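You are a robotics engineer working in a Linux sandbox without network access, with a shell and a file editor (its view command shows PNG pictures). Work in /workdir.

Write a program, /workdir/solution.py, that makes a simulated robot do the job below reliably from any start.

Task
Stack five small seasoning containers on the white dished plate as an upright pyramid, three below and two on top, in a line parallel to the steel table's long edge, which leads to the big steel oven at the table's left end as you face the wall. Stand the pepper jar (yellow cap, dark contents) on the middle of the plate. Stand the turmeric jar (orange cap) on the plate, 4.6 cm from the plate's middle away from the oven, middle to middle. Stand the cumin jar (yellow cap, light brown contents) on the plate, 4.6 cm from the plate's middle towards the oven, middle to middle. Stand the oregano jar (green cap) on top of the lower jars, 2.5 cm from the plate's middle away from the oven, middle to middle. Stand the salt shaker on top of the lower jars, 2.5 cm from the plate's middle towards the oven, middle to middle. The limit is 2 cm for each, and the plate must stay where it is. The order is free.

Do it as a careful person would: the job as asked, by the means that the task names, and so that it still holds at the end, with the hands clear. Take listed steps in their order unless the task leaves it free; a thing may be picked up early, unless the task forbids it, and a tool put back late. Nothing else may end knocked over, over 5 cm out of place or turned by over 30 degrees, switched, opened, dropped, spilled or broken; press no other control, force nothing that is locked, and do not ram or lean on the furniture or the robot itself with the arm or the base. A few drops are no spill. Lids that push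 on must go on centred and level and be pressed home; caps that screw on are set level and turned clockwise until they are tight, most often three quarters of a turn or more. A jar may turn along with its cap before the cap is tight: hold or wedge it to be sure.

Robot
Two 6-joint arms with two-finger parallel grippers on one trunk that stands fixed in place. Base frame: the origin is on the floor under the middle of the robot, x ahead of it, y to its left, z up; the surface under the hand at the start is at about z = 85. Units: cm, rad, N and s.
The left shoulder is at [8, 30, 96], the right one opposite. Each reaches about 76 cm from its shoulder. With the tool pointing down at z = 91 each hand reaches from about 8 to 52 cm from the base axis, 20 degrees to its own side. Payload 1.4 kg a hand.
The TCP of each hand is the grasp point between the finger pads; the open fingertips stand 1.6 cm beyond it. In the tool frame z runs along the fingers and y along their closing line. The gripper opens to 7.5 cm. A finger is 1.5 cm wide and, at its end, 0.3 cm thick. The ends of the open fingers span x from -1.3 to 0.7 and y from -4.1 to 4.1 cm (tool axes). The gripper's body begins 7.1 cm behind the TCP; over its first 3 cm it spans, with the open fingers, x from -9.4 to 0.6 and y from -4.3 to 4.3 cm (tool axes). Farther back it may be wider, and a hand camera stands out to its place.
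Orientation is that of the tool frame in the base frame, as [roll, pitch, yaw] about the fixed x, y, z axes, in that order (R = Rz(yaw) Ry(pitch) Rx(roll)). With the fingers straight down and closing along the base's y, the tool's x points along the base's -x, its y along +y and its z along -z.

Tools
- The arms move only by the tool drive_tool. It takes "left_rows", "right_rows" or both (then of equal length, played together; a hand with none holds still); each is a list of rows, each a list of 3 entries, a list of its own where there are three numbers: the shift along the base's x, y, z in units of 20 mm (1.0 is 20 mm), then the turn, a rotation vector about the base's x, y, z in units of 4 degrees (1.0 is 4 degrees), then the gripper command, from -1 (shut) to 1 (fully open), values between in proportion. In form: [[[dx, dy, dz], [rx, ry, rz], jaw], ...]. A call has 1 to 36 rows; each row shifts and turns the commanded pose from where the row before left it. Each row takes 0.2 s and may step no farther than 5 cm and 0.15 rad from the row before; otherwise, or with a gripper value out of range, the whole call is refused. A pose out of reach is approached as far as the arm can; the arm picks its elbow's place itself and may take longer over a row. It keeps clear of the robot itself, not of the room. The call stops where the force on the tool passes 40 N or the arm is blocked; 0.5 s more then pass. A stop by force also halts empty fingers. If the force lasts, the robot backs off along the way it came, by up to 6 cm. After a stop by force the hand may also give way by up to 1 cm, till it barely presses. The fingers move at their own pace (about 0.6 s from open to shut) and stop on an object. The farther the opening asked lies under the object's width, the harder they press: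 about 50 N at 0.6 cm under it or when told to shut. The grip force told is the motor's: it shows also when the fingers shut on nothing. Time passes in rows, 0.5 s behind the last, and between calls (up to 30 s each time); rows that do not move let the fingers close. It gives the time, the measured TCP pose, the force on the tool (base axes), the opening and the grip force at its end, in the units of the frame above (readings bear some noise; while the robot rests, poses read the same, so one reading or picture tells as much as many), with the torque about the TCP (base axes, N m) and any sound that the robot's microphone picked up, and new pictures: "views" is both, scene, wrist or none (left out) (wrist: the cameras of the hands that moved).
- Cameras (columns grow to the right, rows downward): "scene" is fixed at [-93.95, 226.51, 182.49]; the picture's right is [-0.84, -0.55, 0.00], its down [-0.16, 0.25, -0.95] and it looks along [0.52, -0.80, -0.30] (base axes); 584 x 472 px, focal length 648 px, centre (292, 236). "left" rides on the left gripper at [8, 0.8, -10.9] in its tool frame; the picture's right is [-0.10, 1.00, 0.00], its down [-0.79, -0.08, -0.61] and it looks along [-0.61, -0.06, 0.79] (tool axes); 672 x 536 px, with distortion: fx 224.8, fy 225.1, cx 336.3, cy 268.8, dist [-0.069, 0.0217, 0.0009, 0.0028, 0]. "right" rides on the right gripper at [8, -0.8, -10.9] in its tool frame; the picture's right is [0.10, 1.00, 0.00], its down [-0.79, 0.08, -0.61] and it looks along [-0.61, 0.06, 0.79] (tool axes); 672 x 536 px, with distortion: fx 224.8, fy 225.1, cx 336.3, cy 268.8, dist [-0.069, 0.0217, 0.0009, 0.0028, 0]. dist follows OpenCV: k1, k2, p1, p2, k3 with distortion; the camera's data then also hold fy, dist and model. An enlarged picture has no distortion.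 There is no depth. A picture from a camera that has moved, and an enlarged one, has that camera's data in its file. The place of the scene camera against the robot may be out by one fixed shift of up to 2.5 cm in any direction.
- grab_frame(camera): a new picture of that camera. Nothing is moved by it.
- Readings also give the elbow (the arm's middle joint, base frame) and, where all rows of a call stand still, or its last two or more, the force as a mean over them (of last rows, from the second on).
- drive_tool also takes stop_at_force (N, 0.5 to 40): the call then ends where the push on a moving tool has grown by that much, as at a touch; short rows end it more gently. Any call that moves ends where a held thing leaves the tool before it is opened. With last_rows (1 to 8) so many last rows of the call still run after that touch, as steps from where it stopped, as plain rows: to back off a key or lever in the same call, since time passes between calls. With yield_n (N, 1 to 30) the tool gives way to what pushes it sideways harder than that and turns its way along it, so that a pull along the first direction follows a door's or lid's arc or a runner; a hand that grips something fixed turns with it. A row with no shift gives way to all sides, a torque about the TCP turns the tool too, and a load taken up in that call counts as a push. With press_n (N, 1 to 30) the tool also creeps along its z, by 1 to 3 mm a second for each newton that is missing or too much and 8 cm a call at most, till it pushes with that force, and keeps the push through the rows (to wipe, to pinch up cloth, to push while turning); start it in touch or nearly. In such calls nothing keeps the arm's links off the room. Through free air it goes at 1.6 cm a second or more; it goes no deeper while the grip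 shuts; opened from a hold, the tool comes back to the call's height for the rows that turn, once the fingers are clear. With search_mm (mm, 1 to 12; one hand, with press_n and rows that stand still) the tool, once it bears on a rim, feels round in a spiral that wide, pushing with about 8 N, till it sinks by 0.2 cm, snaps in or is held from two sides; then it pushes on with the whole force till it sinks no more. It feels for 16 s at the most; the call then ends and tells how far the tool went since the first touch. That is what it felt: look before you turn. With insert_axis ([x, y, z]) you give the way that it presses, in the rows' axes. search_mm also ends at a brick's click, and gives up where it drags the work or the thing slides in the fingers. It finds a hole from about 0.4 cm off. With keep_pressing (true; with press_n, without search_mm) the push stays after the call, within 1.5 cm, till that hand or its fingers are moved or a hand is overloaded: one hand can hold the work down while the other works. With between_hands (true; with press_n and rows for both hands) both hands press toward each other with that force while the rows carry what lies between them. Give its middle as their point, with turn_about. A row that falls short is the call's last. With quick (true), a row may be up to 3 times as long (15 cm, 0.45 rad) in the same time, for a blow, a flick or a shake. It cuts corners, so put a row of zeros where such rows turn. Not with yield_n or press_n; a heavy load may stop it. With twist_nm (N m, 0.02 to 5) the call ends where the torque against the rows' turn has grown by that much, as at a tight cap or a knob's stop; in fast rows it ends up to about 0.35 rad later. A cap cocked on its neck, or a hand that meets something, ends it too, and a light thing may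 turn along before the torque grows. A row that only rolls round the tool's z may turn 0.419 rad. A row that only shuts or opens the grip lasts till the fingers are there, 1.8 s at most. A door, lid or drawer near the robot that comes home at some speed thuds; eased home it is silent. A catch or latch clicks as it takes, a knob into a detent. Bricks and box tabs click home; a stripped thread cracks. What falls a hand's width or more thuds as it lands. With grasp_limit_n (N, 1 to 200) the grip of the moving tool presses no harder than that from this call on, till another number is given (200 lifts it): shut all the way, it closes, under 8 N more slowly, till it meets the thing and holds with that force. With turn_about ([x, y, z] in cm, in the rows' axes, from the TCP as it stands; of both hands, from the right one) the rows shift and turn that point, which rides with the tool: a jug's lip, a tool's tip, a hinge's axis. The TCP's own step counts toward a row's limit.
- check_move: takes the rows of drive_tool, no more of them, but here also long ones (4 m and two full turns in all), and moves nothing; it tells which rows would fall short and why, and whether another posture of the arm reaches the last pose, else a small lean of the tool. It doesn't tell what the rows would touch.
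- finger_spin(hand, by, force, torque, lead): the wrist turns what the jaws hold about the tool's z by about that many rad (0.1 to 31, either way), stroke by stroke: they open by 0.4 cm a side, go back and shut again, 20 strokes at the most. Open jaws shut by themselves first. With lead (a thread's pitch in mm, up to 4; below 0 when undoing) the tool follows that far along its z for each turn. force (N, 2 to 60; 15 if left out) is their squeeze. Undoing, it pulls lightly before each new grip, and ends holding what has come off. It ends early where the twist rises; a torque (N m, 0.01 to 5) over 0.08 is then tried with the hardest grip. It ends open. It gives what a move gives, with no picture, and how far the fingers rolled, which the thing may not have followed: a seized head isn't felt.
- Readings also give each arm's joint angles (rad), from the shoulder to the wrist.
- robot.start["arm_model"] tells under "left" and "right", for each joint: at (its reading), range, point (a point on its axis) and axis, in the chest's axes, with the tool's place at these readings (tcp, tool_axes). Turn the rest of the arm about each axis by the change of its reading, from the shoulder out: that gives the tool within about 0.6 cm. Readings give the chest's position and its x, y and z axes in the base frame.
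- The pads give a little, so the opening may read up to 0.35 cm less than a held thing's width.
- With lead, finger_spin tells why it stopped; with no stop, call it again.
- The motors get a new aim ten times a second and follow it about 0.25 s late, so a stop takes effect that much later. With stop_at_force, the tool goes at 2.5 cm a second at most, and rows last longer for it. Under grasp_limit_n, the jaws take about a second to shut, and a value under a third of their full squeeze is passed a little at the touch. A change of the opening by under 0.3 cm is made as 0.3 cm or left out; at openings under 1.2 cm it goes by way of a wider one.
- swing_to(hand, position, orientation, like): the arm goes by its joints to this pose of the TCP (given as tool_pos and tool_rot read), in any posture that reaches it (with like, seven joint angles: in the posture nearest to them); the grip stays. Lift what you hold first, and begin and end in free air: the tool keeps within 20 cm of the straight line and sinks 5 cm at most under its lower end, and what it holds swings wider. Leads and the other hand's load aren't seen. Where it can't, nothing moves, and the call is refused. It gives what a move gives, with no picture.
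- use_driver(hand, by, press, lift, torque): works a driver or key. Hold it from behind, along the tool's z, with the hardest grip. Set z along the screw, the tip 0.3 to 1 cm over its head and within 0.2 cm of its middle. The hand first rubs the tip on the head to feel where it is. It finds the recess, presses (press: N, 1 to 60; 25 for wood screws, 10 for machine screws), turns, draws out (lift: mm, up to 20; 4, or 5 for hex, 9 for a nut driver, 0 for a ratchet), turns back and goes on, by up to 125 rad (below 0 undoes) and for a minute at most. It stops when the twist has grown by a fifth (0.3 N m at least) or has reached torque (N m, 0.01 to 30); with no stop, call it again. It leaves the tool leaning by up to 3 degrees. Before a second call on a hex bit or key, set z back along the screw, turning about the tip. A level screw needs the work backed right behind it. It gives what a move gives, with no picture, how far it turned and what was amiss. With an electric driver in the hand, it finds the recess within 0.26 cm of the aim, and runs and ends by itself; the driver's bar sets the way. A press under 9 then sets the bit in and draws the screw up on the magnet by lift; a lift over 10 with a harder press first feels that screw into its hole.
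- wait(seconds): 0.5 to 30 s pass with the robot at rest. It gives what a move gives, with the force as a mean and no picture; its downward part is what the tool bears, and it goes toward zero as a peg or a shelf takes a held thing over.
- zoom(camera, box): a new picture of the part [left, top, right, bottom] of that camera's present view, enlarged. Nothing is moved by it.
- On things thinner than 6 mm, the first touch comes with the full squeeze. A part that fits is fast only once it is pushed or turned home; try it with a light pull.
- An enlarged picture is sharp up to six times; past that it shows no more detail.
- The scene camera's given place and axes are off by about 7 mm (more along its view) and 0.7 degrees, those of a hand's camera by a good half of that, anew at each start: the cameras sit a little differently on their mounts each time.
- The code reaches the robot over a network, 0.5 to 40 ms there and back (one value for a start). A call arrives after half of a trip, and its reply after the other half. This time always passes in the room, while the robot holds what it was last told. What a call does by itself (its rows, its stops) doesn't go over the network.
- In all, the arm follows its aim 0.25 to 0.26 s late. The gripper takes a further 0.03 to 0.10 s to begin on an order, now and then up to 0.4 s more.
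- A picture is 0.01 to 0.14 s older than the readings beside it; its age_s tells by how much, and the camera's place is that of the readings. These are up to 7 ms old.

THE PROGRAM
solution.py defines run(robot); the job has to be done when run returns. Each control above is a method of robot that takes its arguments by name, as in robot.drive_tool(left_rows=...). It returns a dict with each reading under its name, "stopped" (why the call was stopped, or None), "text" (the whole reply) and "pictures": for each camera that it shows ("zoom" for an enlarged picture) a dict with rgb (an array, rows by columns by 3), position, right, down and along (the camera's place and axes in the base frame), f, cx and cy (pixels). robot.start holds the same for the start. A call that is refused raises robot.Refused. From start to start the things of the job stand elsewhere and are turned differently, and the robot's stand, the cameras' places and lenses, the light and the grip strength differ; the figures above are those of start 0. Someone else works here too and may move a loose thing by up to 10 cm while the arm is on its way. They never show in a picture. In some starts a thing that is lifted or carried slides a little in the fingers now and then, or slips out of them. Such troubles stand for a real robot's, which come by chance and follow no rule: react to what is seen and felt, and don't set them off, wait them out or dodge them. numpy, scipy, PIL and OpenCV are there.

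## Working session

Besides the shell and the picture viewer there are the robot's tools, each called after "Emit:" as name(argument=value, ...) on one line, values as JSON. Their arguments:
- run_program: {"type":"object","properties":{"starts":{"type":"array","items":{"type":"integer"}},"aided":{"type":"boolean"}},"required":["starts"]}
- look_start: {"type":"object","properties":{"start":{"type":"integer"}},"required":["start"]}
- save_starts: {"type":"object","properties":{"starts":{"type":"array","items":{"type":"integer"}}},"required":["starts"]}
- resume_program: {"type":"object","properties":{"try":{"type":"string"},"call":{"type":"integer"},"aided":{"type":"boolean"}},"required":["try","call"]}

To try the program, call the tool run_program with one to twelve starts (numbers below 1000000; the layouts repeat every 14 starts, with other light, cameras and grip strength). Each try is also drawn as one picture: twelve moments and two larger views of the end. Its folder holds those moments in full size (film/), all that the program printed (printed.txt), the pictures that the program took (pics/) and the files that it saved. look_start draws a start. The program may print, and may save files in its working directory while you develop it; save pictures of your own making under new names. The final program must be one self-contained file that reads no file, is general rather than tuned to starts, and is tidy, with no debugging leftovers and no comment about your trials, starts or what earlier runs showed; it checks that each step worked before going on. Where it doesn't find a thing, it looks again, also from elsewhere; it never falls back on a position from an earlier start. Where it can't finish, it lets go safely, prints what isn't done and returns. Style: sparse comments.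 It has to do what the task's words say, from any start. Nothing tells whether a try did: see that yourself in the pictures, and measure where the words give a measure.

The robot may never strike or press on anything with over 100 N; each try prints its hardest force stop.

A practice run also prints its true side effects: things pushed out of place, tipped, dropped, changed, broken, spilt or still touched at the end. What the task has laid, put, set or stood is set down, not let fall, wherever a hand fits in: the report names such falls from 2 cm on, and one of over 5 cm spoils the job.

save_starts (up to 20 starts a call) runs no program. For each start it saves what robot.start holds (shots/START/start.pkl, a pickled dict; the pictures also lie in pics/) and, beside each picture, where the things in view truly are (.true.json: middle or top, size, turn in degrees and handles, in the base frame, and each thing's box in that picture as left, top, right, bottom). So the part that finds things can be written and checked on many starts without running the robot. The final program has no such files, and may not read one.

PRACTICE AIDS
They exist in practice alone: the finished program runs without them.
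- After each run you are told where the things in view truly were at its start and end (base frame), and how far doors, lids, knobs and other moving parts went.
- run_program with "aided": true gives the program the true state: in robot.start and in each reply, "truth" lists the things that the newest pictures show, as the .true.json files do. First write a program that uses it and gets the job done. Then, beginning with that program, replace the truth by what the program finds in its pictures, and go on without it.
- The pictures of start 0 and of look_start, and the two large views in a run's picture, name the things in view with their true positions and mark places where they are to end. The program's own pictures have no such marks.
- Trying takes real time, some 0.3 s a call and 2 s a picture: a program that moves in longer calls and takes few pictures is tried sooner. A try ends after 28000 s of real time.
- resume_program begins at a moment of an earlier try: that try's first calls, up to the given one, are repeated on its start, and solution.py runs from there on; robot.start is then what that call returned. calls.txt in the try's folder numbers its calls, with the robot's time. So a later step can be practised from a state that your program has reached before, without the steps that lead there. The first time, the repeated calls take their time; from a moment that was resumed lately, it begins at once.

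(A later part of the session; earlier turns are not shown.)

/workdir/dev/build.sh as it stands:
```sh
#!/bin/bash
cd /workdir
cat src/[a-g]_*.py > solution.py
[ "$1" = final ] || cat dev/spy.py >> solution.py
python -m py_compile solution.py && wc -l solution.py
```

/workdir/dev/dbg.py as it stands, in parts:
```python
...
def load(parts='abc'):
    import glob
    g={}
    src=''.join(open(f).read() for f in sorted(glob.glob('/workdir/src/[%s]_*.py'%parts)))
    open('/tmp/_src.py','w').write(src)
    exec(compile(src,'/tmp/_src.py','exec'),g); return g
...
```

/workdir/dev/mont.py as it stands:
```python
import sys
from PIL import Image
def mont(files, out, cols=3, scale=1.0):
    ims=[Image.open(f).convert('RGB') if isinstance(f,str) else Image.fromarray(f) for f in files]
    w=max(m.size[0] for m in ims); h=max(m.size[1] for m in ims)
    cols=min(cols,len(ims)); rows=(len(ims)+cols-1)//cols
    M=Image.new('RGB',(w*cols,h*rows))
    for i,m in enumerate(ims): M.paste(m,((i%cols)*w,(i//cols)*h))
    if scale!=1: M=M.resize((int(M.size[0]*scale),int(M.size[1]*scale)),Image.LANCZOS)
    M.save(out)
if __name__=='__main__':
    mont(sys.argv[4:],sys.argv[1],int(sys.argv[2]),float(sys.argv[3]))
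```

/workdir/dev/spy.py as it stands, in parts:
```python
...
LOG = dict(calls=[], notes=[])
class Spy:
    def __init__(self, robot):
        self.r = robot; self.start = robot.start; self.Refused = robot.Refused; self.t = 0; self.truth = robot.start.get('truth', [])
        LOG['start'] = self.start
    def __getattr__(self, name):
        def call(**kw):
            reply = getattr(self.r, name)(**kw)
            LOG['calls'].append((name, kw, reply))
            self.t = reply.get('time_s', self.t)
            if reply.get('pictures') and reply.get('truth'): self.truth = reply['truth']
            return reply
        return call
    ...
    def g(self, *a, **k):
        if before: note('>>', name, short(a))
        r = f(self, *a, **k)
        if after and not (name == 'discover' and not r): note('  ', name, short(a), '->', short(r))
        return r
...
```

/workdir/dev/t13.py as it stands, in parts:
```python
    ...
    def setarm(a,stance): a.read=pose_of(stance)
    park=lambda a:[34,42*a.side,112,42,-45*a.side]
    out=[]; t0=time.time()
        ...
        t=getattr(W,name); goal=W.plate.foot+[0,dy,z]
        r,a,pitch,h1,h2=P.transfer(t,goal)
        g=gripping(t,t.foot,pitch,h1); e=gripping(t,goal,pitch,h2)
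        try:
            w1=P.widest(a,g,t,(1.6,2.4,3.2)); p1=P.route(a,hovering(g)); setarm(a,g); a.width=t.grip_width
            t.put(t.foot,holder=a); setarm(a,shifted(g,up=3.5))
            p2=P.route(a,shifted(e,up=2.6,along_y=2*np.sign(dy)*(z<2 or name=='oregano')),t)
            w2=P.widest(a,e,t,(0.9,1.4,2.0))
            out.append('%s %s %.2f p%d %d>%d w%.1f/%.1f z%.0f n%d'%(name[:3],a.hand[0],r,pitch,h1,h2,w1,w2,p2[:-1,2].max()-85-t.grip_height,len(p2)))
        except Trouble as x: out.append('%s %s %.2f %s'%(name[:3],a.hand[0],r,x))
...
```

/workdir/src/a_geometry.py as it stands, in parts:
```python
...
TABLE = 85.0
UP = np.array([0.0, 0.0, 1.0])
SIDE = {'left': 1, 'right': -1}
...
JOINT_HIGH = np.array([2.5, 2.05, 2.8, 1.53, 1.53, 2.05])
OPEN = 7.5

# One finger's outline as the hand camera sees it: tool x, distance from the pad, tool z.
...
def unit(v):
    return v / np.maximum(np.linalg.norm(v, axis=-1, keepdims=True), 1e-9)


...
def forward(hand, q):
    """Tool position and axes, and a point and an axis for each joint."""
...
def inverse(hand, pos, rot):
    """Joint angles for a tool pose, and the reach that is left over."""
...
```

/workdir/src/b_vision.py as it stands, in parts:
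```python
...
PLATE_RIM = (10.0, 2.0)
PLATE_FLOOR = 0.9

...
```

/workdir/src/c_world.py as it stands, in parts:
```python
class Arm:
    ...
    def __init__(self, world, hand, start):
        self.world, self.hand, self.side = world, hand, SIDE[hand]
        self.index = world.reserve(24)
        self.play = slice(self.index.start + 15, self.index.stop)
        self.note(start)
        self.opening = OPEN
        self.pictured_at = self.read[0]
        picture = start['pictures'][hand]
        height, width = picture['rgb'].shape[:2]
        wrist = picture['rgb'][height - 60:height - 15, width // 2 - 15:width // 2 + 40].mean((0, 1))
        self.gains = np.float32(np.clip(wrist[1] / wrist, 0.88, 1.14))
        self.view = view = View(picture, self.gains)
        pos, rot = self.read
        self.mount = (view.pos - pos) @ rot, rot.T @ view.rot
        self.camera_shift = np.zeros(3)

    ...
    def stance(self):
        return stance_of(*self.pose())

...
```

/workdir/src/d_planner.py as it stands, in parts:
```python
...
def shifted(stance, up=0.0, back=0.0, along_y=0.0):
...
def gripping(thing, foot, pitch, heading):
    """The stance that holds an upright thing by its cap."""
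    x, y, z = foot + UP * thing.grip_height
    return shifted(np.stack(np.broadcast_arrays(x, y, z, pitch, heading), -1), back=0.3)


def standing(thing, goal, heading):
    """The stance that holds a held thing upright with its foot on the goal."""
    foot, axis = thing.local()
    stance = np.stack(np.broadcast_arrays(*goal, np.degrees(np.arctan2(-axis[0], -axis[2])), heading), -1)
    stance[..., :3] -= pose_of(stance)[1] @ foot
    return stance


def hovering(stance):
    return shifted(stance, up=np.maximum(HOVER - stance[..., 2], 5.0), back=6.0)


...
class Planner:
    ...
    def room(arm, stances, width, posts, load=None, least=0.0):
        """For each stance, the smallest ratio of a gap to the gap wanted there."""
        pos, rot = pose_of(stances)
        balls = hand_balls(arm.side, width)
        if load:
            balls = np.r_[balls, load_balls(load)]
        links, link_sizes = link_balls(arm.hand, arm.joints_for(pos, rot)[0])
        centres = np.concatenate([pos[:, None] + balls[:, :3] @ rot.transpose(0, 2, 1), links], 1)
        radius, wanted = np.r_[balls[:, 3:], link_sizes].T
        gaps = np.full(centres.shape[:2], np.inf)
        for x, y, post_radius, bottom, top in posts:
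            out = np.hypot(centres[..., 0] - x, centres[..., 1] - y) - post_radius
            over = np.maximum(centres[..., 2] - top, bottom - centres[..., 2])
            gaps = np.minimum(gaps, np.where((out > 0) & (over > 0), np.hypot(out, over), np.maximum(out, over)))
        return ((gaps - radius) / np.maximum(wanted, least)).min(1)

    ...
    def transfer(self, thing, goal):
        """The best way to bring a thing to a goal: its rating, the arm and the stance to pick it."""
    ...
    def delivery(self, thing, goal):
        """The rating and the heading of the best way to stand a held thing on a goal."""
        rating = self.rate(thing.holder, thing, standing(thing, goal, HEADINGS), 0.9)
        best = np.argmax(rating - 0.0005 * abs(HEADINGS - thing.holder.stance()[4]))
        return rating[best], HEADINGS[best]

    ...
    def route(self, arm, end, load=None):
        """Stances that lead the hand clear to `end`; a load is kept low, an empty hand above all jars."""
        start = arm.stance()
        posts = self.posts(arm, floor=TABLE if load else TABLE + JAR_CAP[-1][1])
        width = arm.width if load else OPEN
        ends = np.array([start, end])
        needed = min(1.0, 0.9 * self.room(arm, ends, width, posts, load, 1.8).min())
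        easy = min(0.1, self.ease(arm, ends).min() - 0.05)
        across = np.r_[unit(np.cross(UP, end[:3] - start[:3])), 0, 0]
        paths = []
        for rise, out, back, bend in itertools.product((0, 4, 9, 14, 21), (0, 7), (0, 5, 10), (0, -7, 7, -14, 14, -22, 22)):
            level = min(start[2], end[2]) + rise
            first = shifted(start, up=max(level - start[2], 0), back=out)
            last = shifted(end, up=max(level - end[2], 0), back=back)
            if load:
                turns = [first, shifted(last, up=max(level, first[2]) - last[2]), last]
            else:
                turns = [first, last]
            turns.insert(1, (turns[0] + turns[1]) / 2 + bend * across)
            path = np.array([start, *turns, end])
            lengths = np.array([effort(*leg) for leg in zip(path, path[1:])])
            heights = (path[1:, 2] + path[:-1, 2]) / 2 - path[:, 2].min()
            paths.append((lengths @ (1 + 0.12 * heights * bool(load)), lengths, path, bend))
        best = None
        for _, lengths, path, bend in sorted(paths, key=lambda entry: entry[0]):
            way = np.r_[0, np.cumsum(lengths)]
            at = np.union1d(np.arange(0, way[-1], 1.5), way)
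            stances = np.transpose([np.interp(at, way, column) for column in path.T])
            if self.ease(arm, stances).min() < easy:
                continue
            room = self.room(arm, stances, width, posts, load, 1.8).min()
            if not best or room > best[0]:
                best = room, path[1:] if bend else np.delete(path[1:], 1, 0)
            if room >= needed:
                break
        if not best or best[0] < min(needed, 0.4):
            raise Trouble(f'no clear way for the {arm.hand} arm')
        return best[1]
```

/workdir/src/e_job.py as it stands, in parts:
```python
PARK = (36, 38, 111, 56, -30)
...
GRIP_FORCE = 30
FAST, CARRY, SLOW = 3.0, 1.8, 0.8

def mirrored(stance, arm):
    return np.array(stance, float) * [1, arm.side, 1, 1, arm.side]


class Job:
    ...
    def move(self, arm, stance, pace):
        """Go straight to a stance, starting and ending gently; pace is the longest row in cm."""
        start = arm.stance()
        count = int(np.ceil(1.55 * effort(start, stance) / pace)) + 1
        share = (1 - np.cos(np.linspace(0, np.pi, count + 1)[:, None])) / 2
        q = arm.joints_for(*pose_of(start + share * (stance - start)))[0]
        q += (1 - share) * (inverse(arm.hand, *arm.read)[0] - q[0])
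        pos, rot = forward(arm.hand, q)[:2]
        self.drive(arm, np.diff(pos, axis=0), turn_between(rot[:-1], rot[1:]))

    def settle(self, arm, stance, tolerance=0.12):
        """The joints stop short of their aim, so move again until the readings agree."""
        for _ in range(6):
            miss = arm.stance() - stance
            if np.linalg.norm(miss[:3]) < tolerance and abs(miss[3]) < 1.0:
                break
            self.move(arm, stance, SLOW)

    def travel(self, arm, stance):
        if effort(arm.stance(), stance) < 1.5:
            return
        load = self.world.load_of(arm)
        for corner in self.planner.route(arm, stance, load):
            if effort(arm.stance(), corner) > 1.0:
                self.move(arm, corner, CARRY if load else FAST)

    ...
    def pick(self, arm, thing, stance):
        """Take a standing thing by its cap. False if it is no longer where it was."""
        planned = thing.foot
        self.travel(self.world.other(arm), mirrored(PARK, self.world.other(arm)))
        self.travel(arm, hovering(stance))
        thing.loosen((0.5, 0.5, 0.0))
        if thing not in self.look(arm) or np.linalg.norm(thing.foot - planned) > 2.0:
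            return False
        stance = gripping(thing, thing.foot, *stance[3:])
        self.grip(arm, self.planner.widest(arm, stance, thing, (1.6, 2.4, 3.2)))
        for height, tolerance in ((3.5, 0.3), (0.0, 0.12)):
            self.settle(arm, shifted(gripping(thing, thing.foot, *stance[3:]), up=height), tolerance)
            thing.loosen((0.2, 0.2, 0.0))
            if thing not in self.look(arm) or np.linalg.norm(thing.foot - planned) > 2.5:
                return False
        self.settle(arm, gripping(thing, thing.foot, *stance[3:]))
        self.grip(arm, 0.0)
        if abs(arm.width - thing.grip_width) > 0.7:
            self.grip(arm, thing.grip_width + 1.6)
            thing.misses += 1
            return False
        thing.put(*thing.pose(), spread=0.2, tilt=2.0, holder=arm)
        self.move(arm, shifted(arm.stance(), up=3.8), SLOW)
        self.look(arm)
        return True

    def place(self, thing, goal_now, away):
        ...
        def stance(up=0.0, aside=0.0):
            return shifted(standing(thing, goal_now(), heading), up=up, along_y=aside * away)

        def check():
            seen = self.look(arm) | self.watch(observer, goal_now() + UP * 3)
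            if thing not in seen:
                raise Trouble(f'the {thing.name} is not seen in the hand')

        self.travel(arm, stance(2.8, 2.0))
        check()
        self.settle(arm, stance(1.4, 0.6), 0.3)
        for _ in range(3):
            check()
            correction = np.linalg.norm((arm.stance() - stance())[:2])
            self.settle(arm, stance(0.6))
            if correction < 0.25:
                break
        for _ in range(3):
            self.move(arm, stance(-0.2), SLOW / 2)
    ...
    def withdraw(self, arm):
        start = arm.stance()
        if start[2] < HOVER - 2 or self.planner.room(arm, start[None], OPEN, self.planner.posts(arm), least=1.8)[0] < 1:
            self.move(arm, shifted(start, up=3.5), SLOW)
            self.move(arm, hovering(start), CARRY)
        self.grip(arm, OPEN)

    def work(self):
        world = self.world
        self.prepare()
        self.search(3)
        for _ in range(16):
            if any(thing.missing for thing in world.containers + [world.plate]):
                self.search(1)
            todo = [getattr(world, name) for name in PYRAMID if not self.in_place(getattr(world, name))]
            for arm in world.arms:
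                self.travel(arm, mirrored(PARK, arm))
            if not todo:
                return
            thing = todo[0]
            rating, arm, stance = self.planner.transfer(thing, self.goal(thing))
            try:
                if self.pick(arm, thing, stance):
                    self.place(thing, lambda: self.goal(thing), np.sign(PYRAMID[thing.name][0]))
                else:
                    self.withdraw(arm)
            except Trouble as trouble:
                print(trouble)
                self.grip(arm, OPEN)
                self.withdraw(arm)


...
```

View /workdir/runs/007_start2/film.png

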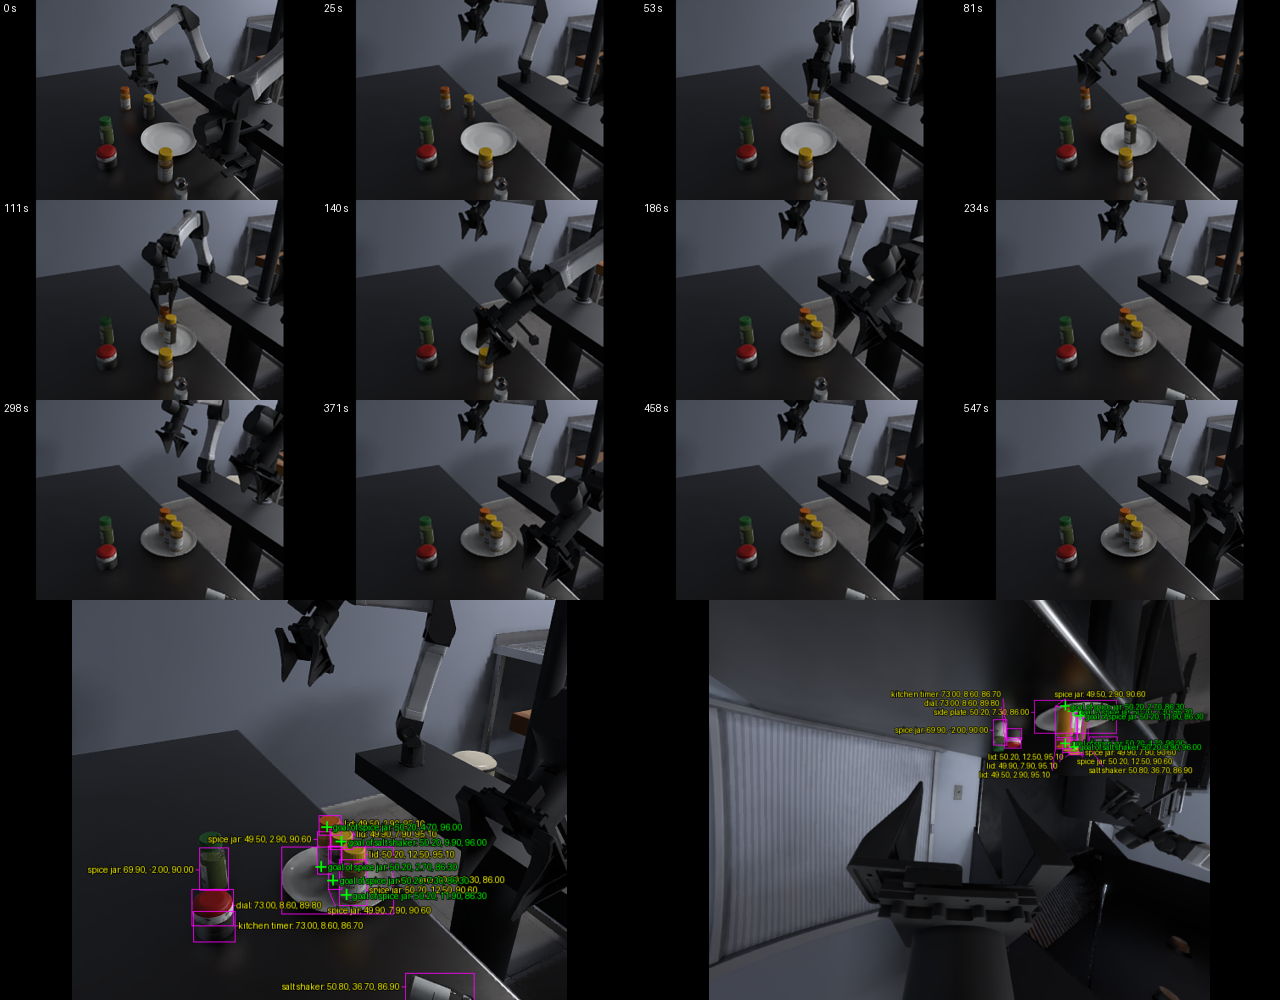

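```bash
cd /workdir && grep -v "  drive" runs/007_start2/notes.txt | cut -c1-260 | head -125
```

```text
grep: runs/007_start2/notes.txt: No such file or directory
```

```bash
cd /workdir && ls -la runs/007_start2 | head -20; cat runs/007_start2/printed.txt | head -30; ls runs/007_start2/pics | wc -l; ls runs/007_start2/pics | head; head -30 runs/007_start2/calls.txt | cut -c1-200
```

```text
total 1020
drwxr-xr-x 4 agent agent   4096 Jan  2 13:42 .
drwxr-xr-x 9 agent agent   4096 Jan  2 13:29 ..
-rw-r--r-- 1 agent agent   8029 Jan  1  1970 calls.txt
drwxr-xr-x 2 agent agent   4096 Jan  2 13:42 film
-rw-r--r-- 1 agent agent 938647 Jan  1  1970 film.png
drwxr-xr-x 2 agent agent  12288 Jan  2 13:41 pics
-rw-r--r-- 1 agent agent     21 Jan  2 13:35 printed.txt
-rw-r--r-- 1 agent agent  62619 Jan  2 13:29 solution.py
the salt slipped out
268
000_left.json
000_left.png
000_right.json
000_right.png
000_scene.json
000_scene.png
002_left.json
002_left.png
005_left.json
005_left.png
1 2.0 s drive_tool
2 2.0 s grab_frame
3 5.3 s drive_tool
4 5.3 s grab_frame
5 7.5 s drive_tool
6 7.5 s grab_frame
7 11.0 s drive_tool
8 11.0 s grab_frame
9 11.2 s grab_frame
10 11.4 s grab_frame
11 14.2 s drive_tool
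12 14.2 s grab_frame
13 17.3 s drive_tool
14 17.3 s grab_frame
15 22.0 s drive_tool
16 22.0 s grab_frame
17 25.1 s drive_tool
18 25.1 s grab_frame
19 28.9 s drive_tool
20 28.9 s grab_frame
21 29.9 s drive_tool
22 33.7 s drive_tool
23 33.7 s grab_frame
24 36.1 s drive_tool
25 37.2 s drive_tool
26 38.1 s drive_tool
27 39.0 s drive_tool
28 40.0 s drive_tool
29 40.9 s drive_tool
30 40.9 s grab_frame
```

```bash
cd /workdir && python - <<'E'
p='dev/spy.py'; s=open(p).read()
s=s.replace("LOG['start'] = self.start","LOG['start'] = strip(self.start)")
s=s.replace("LOG['calls'].append((name, kw, reply))","LOG['calls'].append((name, kw, strip(reply)))")
s=s.replace("class Spy:","""def strip(reply):
    return {**reply, 'pictures': {k: {a: b for a, b in v.items() if a != 'rgb'} for k, v in reply.get('pictures', {}).items()}}
class Spy:""")
open(p,'w').write(s)
E
awk '{printf "%s:%s:%s ", $1,$2,substr($4,1,1)}' runs/007_start2/calls.txt | cut -c1-2600; ls runs/007_start2/pics | grep png | tr '\n' ' ' | cut -c1-1300; ls runs/007_start2/film; cat runs/007_start2/pics/005_left.json
```

```text
1:2.0:d 2:2.0:g 3:5.3:d 4:5.3:g 5:7.5:d 6:7.5:g 7:11.0:d 8:11.0:g 9:11.2:g 10:11.4:g 11:14.2:d 12:14.2:g 13:17.3:d 14:17.3:g 15:22.0:d 16:22.0:g 17:25.1:d 18:25.1:g 19:28.9:d 20:28.9:g 21:29.9:d 22:33.7:d 23:33.7:g 24:36.1:d 25:37.2:d 26:38.1:d 27:39.0:d 28:40.0:d 29:40.9:d 30:40.9:g 31:41.9:d 32:42.8:d 33:45.1:d 34:47.5:d 35:47.5:g 36:49.2:d 37:52.7:d 38:54.6:d 39:54.6:g 40:54.7:z 41:56.4:d 42:56.4:g 43:56.5:z 44:57.8:d 45:58.7:d 46:60.2:d 47:60.2:g 48:60.3:z 49:61.6:d 50:63.7:d 51:65.8:d 52:66.9:d 53:66.9:g 54:67.1:z 55:72.5:d 56:75.7:d 57:75.7:g 58:76.8:d 59:80.7:d 60:80.7:g 61:82.9:d 62:84.0:d 63:84.0:g 64:85.0:d 65:86.0:d 66:88.3:d 67:90.6:d 68:90.6:g 69:98.4:d 70:99.2:d 71:100.3:d 72:102.8:d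 73:102.8:g 74:102.9:z 75:104.8:d 76:104.8:g 77:104.9:z 78:106.4:d 79:107.3:d 80:108.4:d 81:109.3:d 82:110.2:d 83:111.1:d 84:111.1:g 85:111.3:z 86:112.3:d 87:113.2:d 88:114.1:d 89:115.0:d 90:116.0:d 91:117.5:d 92:117.5:g 93:117.6:z 94:118.9:d 95:121.0:d 96:123.1:d 97:124.6:d 98:124.6:g 99:124.8:z 100:129.7:d 101:132.8:d 102:132.8:g 103:133.9:d 104:137.6:d 105:137.6:g 106:139.8:d 107:141.0:d 108:141.9:d 109:142.8:d 110:143.7:d 111:144.7:d 112:144.7:g 113:147.2:d 114:149.5:d 115:149.5:g 116:157.4:d 117:158.1:d 118:159.0:d 119:161.5:d 120:161.5:g 121:161.6:z 122:163.5:d 123:164.6:d 124:165.5:d 125:166.4:d 126:166.4:g 127:166.6:z 128:167.8:d 129:168.9:d 130:168.9:g 131:169.0:z 132:170.7:d 133:170.7:g 134:170.8:z 135:172.1:d 136:172.1:g 137:172.2:z 138:173.4:d 139:175.6:d 140:177.7:d 141:178.8:d 142:178.8:g 143:178.9:z 144:182.6:d 145:185.6:d 146:185.6:g 147:186.8:d 148:191.3:d 149:191.3:g 150:193.5:d 151:194.6:d 152:195.5:d 153:196.4:d 154:197.3:d 155:198.2:d 156:198.2:g 157:199.2:d 158:200.2:d 159:202.3:d 160:204.6:d 161:204.6:g 162:207.7:d 163:209.2:d 164:211.3:d 165:213.3:d 166:214.2:d 167:216.5:d 168:216.5:g 169:220.1:d 170:220.1:g 171:223.0:d 172:223.0:g 173:226.3:d 174:226.3:g 175:230.4:d 176:230.4:g 177:233.7:d 178:233.7:g 179:238.7:d 180:238.7:g 181:239.8:d 182:242.1:d 183:242.1:g 184:245.8:d 185:245.8:g 186:248.7:d 187:248.7:g 188:251.8:d 189:251.8:g 190:256.1:d 191:256.1:g 192:259.3:d 193:259.3:g 194:263.1:d 195:263.1:g 196:264.2:d 197:266.5:d 198:266.5:g 199:270.1:d 200:270.1:g 201:273.0:d 202:273.0:g 203:276.1:d 204:276.1:g 205:280.2:d 206:280.2:g 207:283.4:d 208:283.4:g 209:287.8:d 210:287.8:g 211:290.6:d 212:290.6:g 213:294.9:d 214:294.9:g 215:298.3:d 216:298.3:g 217:301.7:d 218:304.9:d 219:308.1:d 220:308.1:g 221:309.2:d 222:311.5:d 223:311.5:g 224:315.2:d 225:315.2:g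 226:318.1:d 227:318.1:g 228:321.3:d 229:321.3:g 230:324.4:d 231:327.3:d 232:330.5:d 
000_left.png 000_right.png 000_scene.png 002_left.png 005_left.png 007_right.png 010_right.png 011_left.png 012_right.png 014_left.png 017_right.png 019_left.png 022_right.png 024_right.png 028_right.png 036_right.png 042_right.png 047_right.png 048_zoom.png 050_right.png 051_zoom.png 056_right.png 057_zoom.png 063_right.png 064_zoom.png 068_right.png 072_right.png 075_right.png 081_right.png 087_right.png 088_zoom.png 091_right.png 092_zoom.png 100_right.png 101_zoom.png 109_right.png 110_zoom.png 116_right.png 117_zoom.png 121_left.png 124_left.png 132_left.png 136_left.png 142_left.png 143_zoom.png 149_left.png 150_zoom.png 153_left.png 154_zoom.png 156_left.png 157_zoom.png 159_left.png 160_zoom.png 166_left.png 167_zoom.png 171_left.png 174_left.png 182_left.png 187_left.png 195_left.png 198_right.png 200_left.png 202_right.png 204_left.png 207_right.png 209_left.png 212_left.png 214_right.png 217_left.png 219_right.png 221_left.png 223_right.png 226_left.png 229_left.png 231_right.png 233_left.png 235_right.png 238_left.png 240_right.png 242_left.png 244_right.png 246_left.png 249_right.png 253_left.png 256_left.png 259_right.png 261_left.png 263_right.png 267_left.png 272_left.png 277_left.png 279_right.png 282_left.png 284_right.png 288_left.png 293_left.png 296_left.png 
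00_0s.png
01_25s.png
02_53s.png
03_81s.png
04_111s.png
05_140s.png
06_186s.png
07_234s.png
08_298s.png
09_371s.png
10_458s.png
11_547s.png
{"position": [21.94, 35.43, 115.59], "right": [-0.0129, 0.9984, 0.0548], "down": [0.2255, -0.0504, 0.9729], "along": [0.9742, 0.0249, -0.2245], "f": 224.8, "cx": 336.3, "cy": 268.8, "fy": 225.1, "dist": [-0.069, 0.0217, 0.0009, 0.0028, 0], "model": "radial", "age_s": 0.113}
```

```bash
cd /workdir/runs/007_start2/pics && python /workdir/dev/mont.py /tmp/m.png 3 0.9 149_left.png 150_zoom.png 174_left.png 182_left.png 187_left.png 195_left.png
```

```text
(no output)
```

View /tmp/m.png

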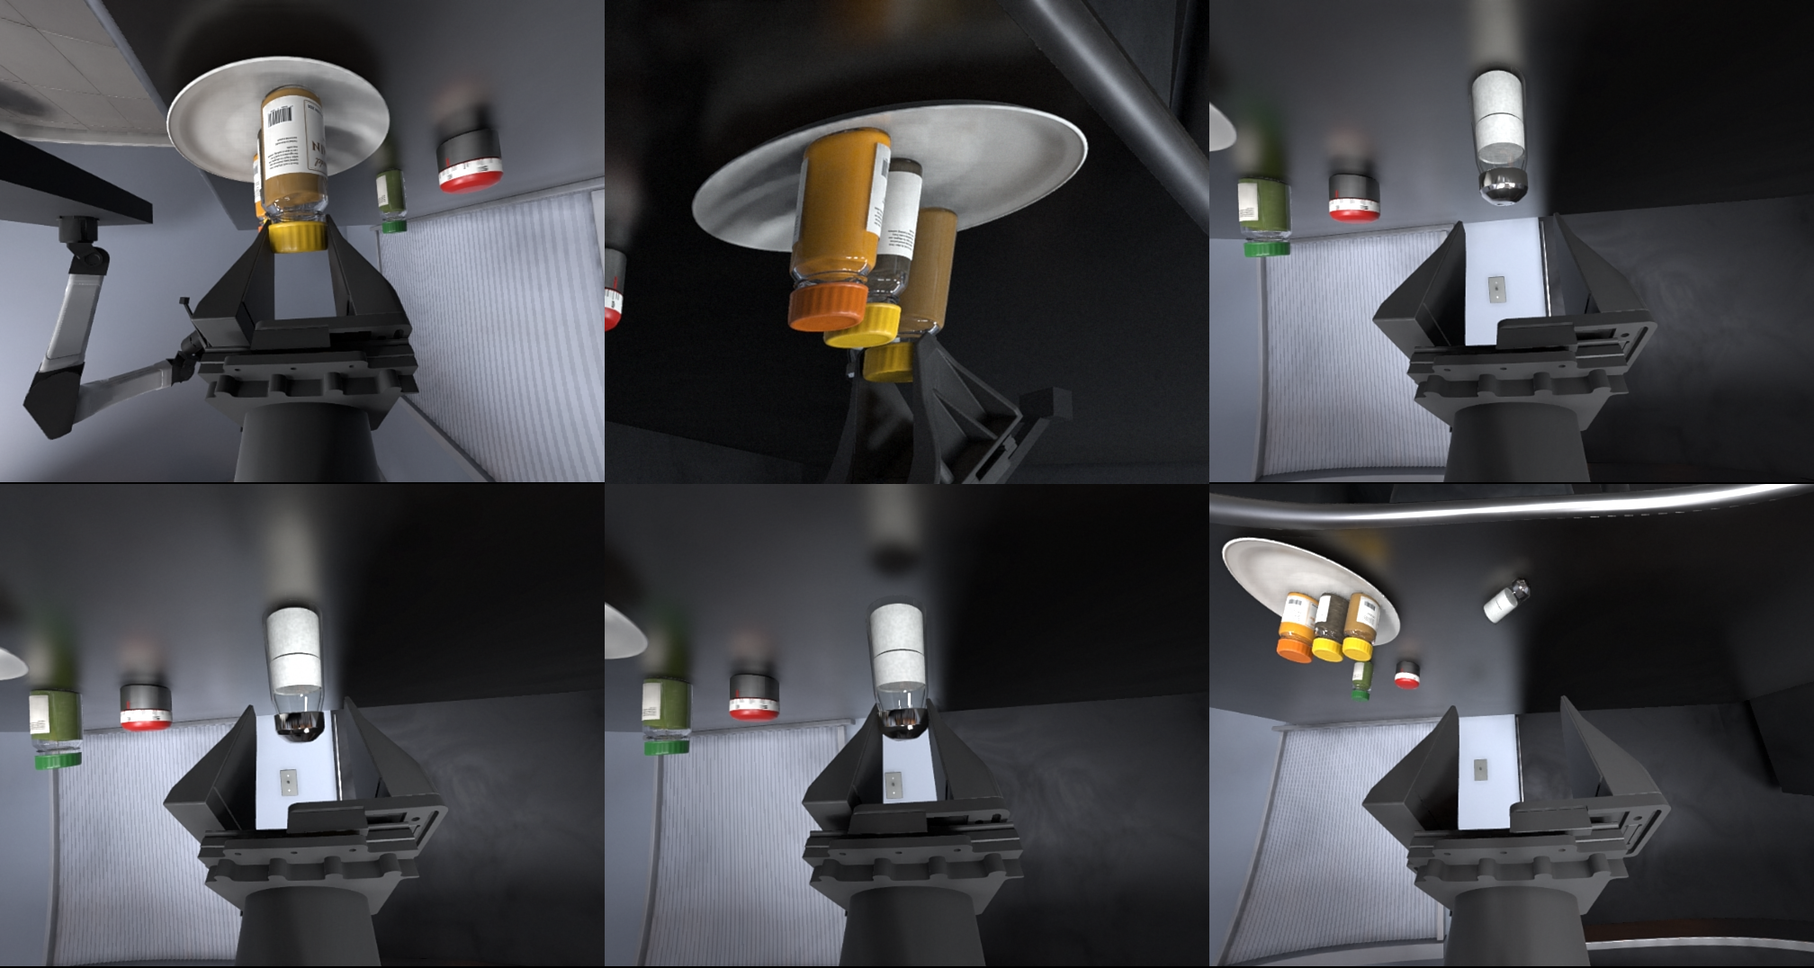

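```bash
cd /workdir && cat > solution.py <<'E'
import numpy as np
def run(robot):
    def go(d, n, jaw, tag, **k):
        r = robot.drive_tool(left_rows=[[[x/2/n for x in d], [0,0,0], jaw]]*n, **k)
        print(tag, r['time_s'], r['left_tool_pos'], r['left_width'], r['left_finger_force'], r['stopped'], [ (t['centre'], t['tilt']) for t in r.get('truth', []) if t['name']=='salt shaker'] if r['pictures'] else '', [l for l in r['text'].split('\n') if 'sound' in l.lower()])
        return r
    print(robot.start['left_tool_pos'], robot.start['left_tool_rot'], robot.start['left_width'])
    go([0,0,0], 2, -1, 'close', grasp_limit_n=30, views='wrist')
    robot.zoom(camera='left', box=[260, 190, 400, 300])
    go([0,0,0], 2, -1, 'hold')
    go([0,0,1], 3, -1, 'lift', views='wrist')
    for k in range(3): go([0,0,0], 10, -1, 'hold')
    go([0,0,2.8], 6, -1, 'lift', views='wrist')
    robot.zoom(camera='left', box=[260, 190, 400, 300])
    for k in range(8):
        r = go([-1.5,0,0], 2, -1, 'carry', views='wrist' if k%2 else 'none')
        if r['stopped']: print(r['text'][:900]); break
E
```

```text
(no output)
```

Emit:
resume_program(try="007_start2", call=158, aided=true)

```text
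start 2: the program ran to its end; ended at 218 s after 13 calls; force stops 0; side effects: none; picture: runs/008_start2/film.png
truly, at the start (base frame, cm): spice jar middle [49.6, -10.8, 90.0], turned 1.0 degrees; side plate middle [50.2, 7.3, 86.0], turned -90.0 degrees; spice jar middle [55.7, -22.3, 90.0], turned 95.0 degrees; spice jar middle [59.4, 22.1, 90.0], turned -174.0 degrees; spice jar middle [69.9, -2.0, 90.0], turned 5.0 degrees; salt shaker middle [60.0, 31.7, 89.4], turned -161.0 degrees; lid middle [55.7, -22.3, 94.4], turned 95.0 degrees; lid middle [59.4, 22.1, 94.4], turned -174.0 degrees; lid middle [49.6, -10.8, 94.4], turned 1.0 degrees; dial middle [73.0, 8.6, 89.8], turned to 0.0 degrees (shut 0.0, open 355.0); kitchen timer middle [73.0, 8.6, 86.7], turned -90.0 degrees; lid middle [69.9, -2.0, 94.4], turned 5.0 degrees
truly, at the end (base frame, cm): spice jar middle [49.9, 7.9, 90.6], turned 21.0 degrees; side plate middle [50.2, 7.3, 86.0], turned -90.0 degrees; spice jar middle [49.5, 2.9, 90.6], turned 161.0 degrees; spice jar middle [50.2, 12.5, 90.6], turned 119.0 degrees; spice jar middle [69.9, -2.0, 90.0], turned 5.0 degrees; steel table top top [61.6, 45.0, 85.0], turned -90.0 degrees; salt shaker middle [54.6, 31.3, 89.4], turned -166.0 degrees; lid middle [50.2, 12.5, 95.1], turned 119.0 degrees; lid middle [49.9, 7.9, 95.1], turned 21.0 degrees; lid middle [49.5, 2.9, 95.1], turned 161.0 degrees; dial middle [73.0, 8.6, 89.8], turned to 0.0 degrees (shut 0.0, open 355.0); kitchen timer middle [73.0, 8.6, 86.7], turned -90.0 degrees; lid middle [69.9, -2.0, 94.4], turned 5.0 degrees
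truly, parts that move: dial turns from 0 (shut) to 355 (open) degrees: 0 at the start, 0 to 0 on the way, 0 at the end
[59.61, 31.48, 93.99] [-3.134, 0.965, -3.135] 6.5
close 202.3 [59.61, 31.49, 94.0] 3.29 26.7 None [([60.0, 31.7, 89.4], 0)] []
hold 203.2 [59.61, 31.49, 94.0] 3.29 26.9 None  []
lift 204.3 [59.38, 31.48, 94.07] 3.29 26.2 None [([59.6, 31.7, 89.4], 1)] []
hold 206.8 [59.38, 31.49, 94.08] 3.29 26.4 None  []
hold 209.3 [59.38, 31.49, 94.08] 3.29 26.5 None  []
hold 211.8 [59.38, 31.49, 94.08] 3.29 26.1 None  []
lift 213.6 [59.27, 31.49, 95.99] 3.29 27.0 None [([59.4, 31.6, 91.3], 3)] []
carry 214.5 [57.9, 31.47, 96.5] 3.29 26.3 None  []
carry 215.4 [56.3, 31.44, 96.62] 3.29 26.9 None [([56.5, 31.5, 92.0], 3)] []
carry 216.3 [54.94, 31.36, 96.92] 3.37 0.2 None  []
carry 218.0 [55.09, 31.44, 97.47] 0.02 0.0 stopped in row 1 (left hand): the held thing left the tool; the commanded pose is now the measured one [([54.6, 31.3, 89.4], 0)] []
time_s: 218.0
left_tool_pos: [55.09, 31.44, 97.47]
left_tool_rot: [-3.14, 0.958, -3.137]
left_ft_force: [-0.2, -0.7, 0.5]
left_torque: [-0.01, -0.01, 0.0]
left_width: 0.02
left_finger_force: 0.0
left_joint angles: [-0.037, 0.218, 0.0, 1.871, 0.094, 1.543, -0.017]
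left_elbow: [13.7, 30.28, 121.81]
right_tool_pos: [36.11, -38.28, 111.81]
right_tool_rot: [3.105, 0.997, -2.665]
right_ft_force: [-0.3, 0.0, 0.4]
right_torque: [0.01, 0.01, -0.02]
right_width: 7.51
right_finger_force: 0.1
right_joint angles: [-0.611, -0.197, 0.0, 1.651, 1.103, 0.707, -0.833]
right_elbow: [3.4, -28.2, 121.89]
left joints allow a turn about the tool's z of: [2.094, -2.094]
chest position: [0.0, -0.01, 96.02]
chest axes: [[1.0, 0.0, 0.0], [0.0, 1.0, 0.0], [0.0, 0.0, 1.0]]
stopped in row 1 (left hand): the held thing left the tool; the commanded pose is now the measured one
```

```bash
cd /workdir && cat > dev/t16.py <<'E'
import sys; sys.path.insert(0,'/workdir/dev')
from dbg import *
from scipy.optimize import minimize
L=pickle.load(open('runs/006_start10/log.pkl','rb'))
D={}
for h in SIDE:
    C=np.array([inverse(h,*e['cmd'][h])[0] for e in L]); 
    Q=np.array([inverse(h,np.array(e['reply'][h+'_tool_pos']),Rotation.from_euler('xyz',e['reply'][h+'_tool_rot']).as_matrix())[0] for e in L])
    D[h]=C,Q
def sim(h,d,soft):
    C,Q=D[h]; lead=np.zeros(6); P=[]
    for i in range(1,len(C)):
        dc=C[i]-C[i-1]
        if soft is None: new=np.clip(lead+dc,-d,d)
        elif soft>0: new=np.clip(lead+soft*dc,-d,d)
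        else:
            s=np.sign(dc); new=s*d+(lead-s*d)*np.exp(-abs(dc)/(d*-soft))
        P.append(Q[i-1]+dc-(new-lead)); lead=new
    P=np.array(P)
    return forward(h,P)[0]-forward(h,Q[1:])[0], np.degrees(P-Q[1:])
for h in SIDE:
    print(h,'none',sim(h,np.zeros(6),None)[0][2:].std(0))
    for soft in (None,0.8,0.6,-1.0,-1.5,-2):
        r=minimize(lambda x:(sim(h,np.radians(abs(x)),soft)[0]**2).mean()+0.05*(sim(h,np.radians(abs(x)),soft)[1]**2).mean(),np.ones(6)*.4,method='Powell')
        e,q=sim(h,np.radians(abs(r.x)),soft); print(h,soft,abs(r.x),e[2:].std(0),q[2:].std(0))
E
python dev/t16.py
```

```text
left none [0.15 0.13 0.36]
left None [0.25 0.68 0.46 0.39 0.33 0.27] [0.08 0.07 0.17] [0.09 0.17 0.28 0.28 0.15 0.12]
left 0.8 [0.26 0.62 0.4  0.35 0.31 0.28] [0.07 0.06 0.18] [0.08 0.17 0.28 0.28 0.15 0.12]
left 0.6 [0.24 0.59 0.35 0.33 0.27 0.28] [0.07 0.05 0.19] [0.07 0.19 0.29 0.29 0.15 0.12]
left -1.0 [0.25 0.73 0.48 0.35 0.34 0.31] [0.07 0.06 0.18] [0.09 0.19 0.28 0.29 0.14 0.12]
left -1.5 [0.27 0.72 0.43 0.39 0.39 0.33] [0.07 0.05 0.19] [0.07 0.18 0.28 0.28 0.14 0.11]
left -2 [0.28 0.68 0.36 0.37 0.41 0.34] [0.07 0.05 0.21] [0.08 0.21 0.29 0.28 0.15 0.12]
right none [0.12 0.09 0.25]
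right None [0.12 0.56 0.47 0.46 0.19 0.28] [0.06 0.05 0.15] [0.09 0.15 0.3  0.25 0.2  0.13]
right 0.8 [0.14 0.54 0.42 0.43 0.23 0.25] [0.06 0.05 0.14] [0.08 0.15 0.31 0.26 0.18 0.14]
right 0.6 [0.15 0.47 0.33 0.37 0.28 0.26] [0.07 0.05 0.15] [0.08 0.16 0.33 0.28 0.17 0.14]
right -1.0 [0.12 0.6  0.47 0.48 0.22 0.3 ] [0.07 0.05 0.16] [0.09 0.15 0.31 0.25 0.19 0.14]
right -1.5 [0.15 0.6  0.42 0.48 0.25 0.29] [0.06 0.05 0.16] [0.08 0.16 0.31 0.26 0.18 0.13]
right -2 [0.15 0.58 0.37 0.47 0.25 0.27] [0.07 0.05 0.16] [0.08 0.18 0.33 0.28 0.18 0.14]
```

```bash
cd /workdir && python - <<'E'
p='src/b_vision.py'; s=open(p).read()
s=s.replace('PLATE_FLOOR = 0.9','PLATE_FLOOR = 0.62'); open(p,'w').write(s)
p='src/a_geometry.py'; s=open(p).read()
s=s.replace('OPEN = 7.5\n','JOINT_LAG = np.radians([0.18, 0.55, 0.4, 0.38, 0.25, 0.25])\nOPEN = 7.5\n'); open(p,'w').write(s)
p='src/c_world.py'; s=open(p).read()
s=s.replace('''        self.opening = OPEN
''','''        self.opening = OPEN
        self.lead = np.zeros(6)
''',1); open(p,'w').write(s)
p='src/e_job.py'; s=open(p).read()
s=s.replace('''        pos, rot = forward(arm.hand, q)[:2]
''','''        # Friction holds each joint back, so its aim leads the way it is going.
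        lead = arm.lead
        for row, step in enumerate(np.diff(q, axis=0), 1):
            arm.lead = np.clip(arm.lead + 2.5 * step, -JOINT_LAG, JOINT_LAG)
            q[row] += arm.lead - lead
        pos, rot = forward(arm.hand, q)[:2]
''')
s=s.replace('FAST, CARRY, SLOW = 3.0, 1.8, 0.8','FAST, CARRY, SLOW = 3.0, 1.3, 0.8')
s=s.replace("self.move(arm, shifted(arm.stance(), up=3.8), SLOW)","self.move(arm, shifted(arm.stance(), up=2.2), SLOW)")
s=s.replace("self.travel(arm, stance(2.8, 2.0))","self.travel(arm, stance(2.8 if goal_now()[2] < TABLE + 2 else 1.8, 2.0))")
s=s.replace("self.settle(arm, stance(1.4, 0.6), 0.3)","self.settle(arm, stance(1.2, 0.6), 0.3)")
s=s.replace("self.move(arm, hovering(start), CARRY)","self.move(arm, hovering(start), FAST)")
s=s.replace("for _ in range(16):","for _ in range(8):")
open(p,'w').write(s)
p='src/d_planner.py'; s=open(p).read()
a=s.index("        across = np.r_"); b=s.index("            path = np.array([start")
s=s[:a]+'''        across = np.r_[unit(np.cross(UP, end[:3] - start[:3])), 0, 0]
        paths = []
        for rise, out, short, bend in itertools.product((0, 1.5, 4, 10, 15, 22), (0, 7), (0, 7, 11, 15), (0, -7, 7, -14, 14, -22, 22)):
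            level = min(start[2], end[2]) + rise
            first = shifted(start, up=max(level - start[2], 0), back=out)
            middle = (first + end) / 2 + bend * across
            middle[2] = first[2] if load else max(middle[2], level)
            source = middle if bend else first
            last = end + (source - end) * min(short / (np.linalg.norm((source - end)[:2]) + 1e-6), 1.0)
            last[2] = max(level, end[2])
            turns = [first] + [middle] * bool(bend) + [np.r_[last[:2], first[2], last[3:]]] * bool(load) + [last]
'''+s[b:]
s=s.replace('''lengths, path, bend))''','''lengths, path))''').replace("for _, lengths, path, bend in","for _, lengths, path in").replace("path[1:] if bend else np.delete(path[1:], 1, 0)","path[1:]")
s=s.replace("room(arm, ends, width, posts, load, 1.8)","room(arm, ends, width, posts, load, 1.5)").replace("room(arm, stances, width, posts, load, 1.8)","room(arm, stances, width, posts, load, 1.5)")
s=s.replace("""        gaps = np.full(centres.shape[:2], np.inf)
        for x, y, post_radius, bottom, top in posts:""","""        ratios = np.full(centres.shape[:2], np.inf)
        for x, y, post_radius, bottom, top in posts:""")
s=s.replace("""            gaps = np.minimum(gaps, np.where((out > 0) & (over > 0), np.hypot(out, over), np.maximum(out, over)))
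        return ((gaps - radius) / np.maximum(wanted, least)).min(1)""","""            gaps = np.where((out > 0) & (over > 0), np.hypot(out, over), np.maximum(out, over)) - radius
            ratios = np.minimum(ratios, gaps / np.where(top <= TABLE + PLATE_RIM[1] + 0.2, wanted, np.maximum(wanted, least)))
        return ratios.min(1)""")
s=s.replace("posts, load, 1.5)","posts, load, 2.0)")
open(p,'w').write(s)
p='dev/t13.py'; s=open(p).read()
s=s.replace("park=lambda a:[34,42*a.side,112,42,-45*a.side]","park=lambda a:mirrored(PARK,a)")
s=s.replace("r,a,pitch,h1,h2=P.transfer(t,goal)\n        g=gripping(t,t.foot,pitch,h1); e=gripping(t,goal,pitch,h2)","r,a,g=P.transfer(t,goal); pitch,h1=g[3:]")
s=s.replace("setarm(a,shifted(g,up=3.5))","setarm(a,shifted(g,up=2)); h2=P.delivery(t,goal)[1]; e=standing(t,goal,h2)")
s=s.replace("up=2.6,","up=2.8 if z<2 else 1.8,").replace(",.9)",",.62)").replace("11.2","10.92")
s=s.replace("z%.0f n%d","z%s n%d").replace("p2[:-1,2].max()-85-t.grip_height","','.join('%.0f'%x for x in np.unique(np.round(p2[:,2]-85-t.grip_height)))")
open(p,'w').write(s)
E
python dev/t13.py; dev/build.sh
```

```text
0 pep l 1.33 p51 -36>-6 w7.1/5.9 z2,3 n5 | tur r 0.71 p71 24>54 w7.1/5.3 z2,3 n5 | cum l 0.99 p43 12>-54 w7.1/5.9 z2,3 n5 | sal l 1.36 p51 18>0 w6.5/5.3 z2,13 n4 | ore l 1.17 p43 -24>-42 w7.1/5.9 z4,13 n4 0.7
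1 pep l 1.31 p51 -48>-18 w7.1/5.9 z2,3 n5 | tur r 0.80 no clear way for the right arm | cum l 1.14 p59 12>-66 w7.1/5.9 z2,3 n5 | sal l 1.38 p51 0>-12 w6.5/5.3 z2,13 n4 | ore l 1.13 p55 -36>-18 w7.1/5.9 z4,13 n4 1.0
2 pep r 1.32 p51 24>36 w7.1/5.9 z2,3 n4 | tur r 1.29 p51 6>78 w7.1/5.9 z2,3 n5 | cum l 1.30 p51 -6>-78 w7.1/5.9 z2,3 n5 | sal l 1.35 p51 0>-24 w6.5/5.3 z2,13 n4 | ore r 1.23 p67 24>60 w7.1/5.9 z4,13 n4 0.7
3 pep r 1.32 p51 24>36 w7.1/5.9 z2,3 n4 | tur r 1.28 p55 0>78 w7.1/5.9 z2,3 n5 | cum l 1.30 p63 -6>-78 w7.1/5.9 z2,3 n5 | sal l 1.36 p51 6>-18 w6.5/5.3 z2,13 n4 | ore r 1.30 p63 12>60 w7.1/5.9 z4,13 n5 0.7
4 pep r 1.28 p67 6>30 w7.1/5.9 z2,3 n4 | tur r 0.98 no clear way for the right arm | cum l 1.09 no clear way for the left arm | sal l 1.13 p67 0>-18 w6.5/5.3 z2,13 n4 | ore r 0.86 no clear way for the right arm 1.6
5 pep r 1.31 p55 -42>30 w7.1/5.9 z2,3 n5 | tur r 1.29 p63 6>78 w7.1/5.9 z2,3 n5 | cum l 1.24 p55 0>-72 w7.1/5.9 z3,4 n5 | sal l 1.35 p51 -6>-24 w6.5/5.3 z2,13 n4 | ore r 1.08 p71 18>60 w7.1/5.9 z4,13 n5 0.7
6 pep r 1.33 p51 12>30 w7.1/5.9 z2,3 n4 | tur r 1.29 p59 -6>78 w7.1/5.9 z2,3 n5 | cum l 1.24 p51 -18>-72 w7.1/5.9 z2,3 n5 | sal l 1.34 p51 -6>-24 w6.5/5.3 z2,13 n4 | ore r 1.31 p63 0>60 w7.1/5.9 z2,13 n5 0.6
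7 pep r 1.30 p51 24>54 w7.1/5.9 z2,3 n4 | tur r 1.28 p51 24>78 w7.1/5.9 z2,3 n5 | cum l 1.27 p43 0>-72 w7.1/5.9 z2,3 n5 | sal l 1.36 p51 12>-18 w6.5/5.3 z2,13 n4 | ore r 1.29 p67 30>60 w7.1/5.9 z4,13 n4 0.7
8 pep r 1.37 p51 -12>12 w7.1/5.9 z2,3 n4 | tur r 1.16 p47 -12>66 w7.1/5.9 z2,3 n5 | cum l 0.94 p51 -24>-54 w7.1/5.9 z2,3 n5 | sal r 1.33 p51 36>18 w6.5/5.3 z2,13 n4 | ore r 1.32 p55 0>60 w7.1/5.9 z4,13 n5 0.7
9 pep l 1.32 p51 -36>-24 w7.1/5.9 z2,3 n4 | tur r 1.29 p71 0>78 w7.1/5.9 z2,3 n5 | cum l 1.23 p63 12>-72 w7.1/5.9 z2,3 n5 | sal l 1.36 p51 6>-18 w6.5/5.3 z2,13 n4 | ore r 1.24 p71 12>60 w7.1/5.9 z4,13 n5 0.6
10 pep r 1.35 p51 -6>18 w7.1/5.9 z2,3 n4 | tur r 1.23 p63 -18>72 w7.1/5.9 z2,3 n5 | cum l 1.26 p71 -24>-78 w7.1/5.9 z2,3 n5 | sal r 1.31 p55 42>24 w6.5/5.3 z2,13 n4 | ore r 1.21 p71 0>60 w7.1/5.9 z2,13 n5 0.6
11 pep r 1.36 p51 0>18 w7.1/5.9 z2,3 n4 | tur r 1.25 p59 -6>72 w7.1/5.9 z2,3 n5 | cum l 1.28 p59 -42>-78 w7.1/5.9 z2,3 n4 | sal r 1.31 p51 48>24 w6.5/5.3 z2,13 n4 | ore r 1.32 p51 0>60 w7.1/5.9 z4,13 n5 0.7
12 pep l 1.33 p51 -36>-6 w7.1/5.9 z2,3 n4 | tur r 0.95 no clear way for the right arm | cum l 1.04 p59 18>-60 w7.1/5.9 z2,3 n5 | sal l 1.34 p51 30>0 w6.5/5.3 z2,13 n4 | ore l 1.13 p63 0>-12 w7.1/5.9 z3,13 n4 1.1
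13 pep l 1.33 p51 -36>-24 w7.1/5.9 z2,3 n4 | tur r 1.27 p59 -24>78 w7.1/5.9 z2,3 n5 | cum l 1.19 p39 0>-66 w7.1/5.9 z2,3 n4 | sal l 1.36 p51 0>-18 w6.5/5.3 z2,13 n4 | ore r 1.29 p63 6>60 w7.1/5.9 z4,13 n4 0.6
1311 solution.py
```

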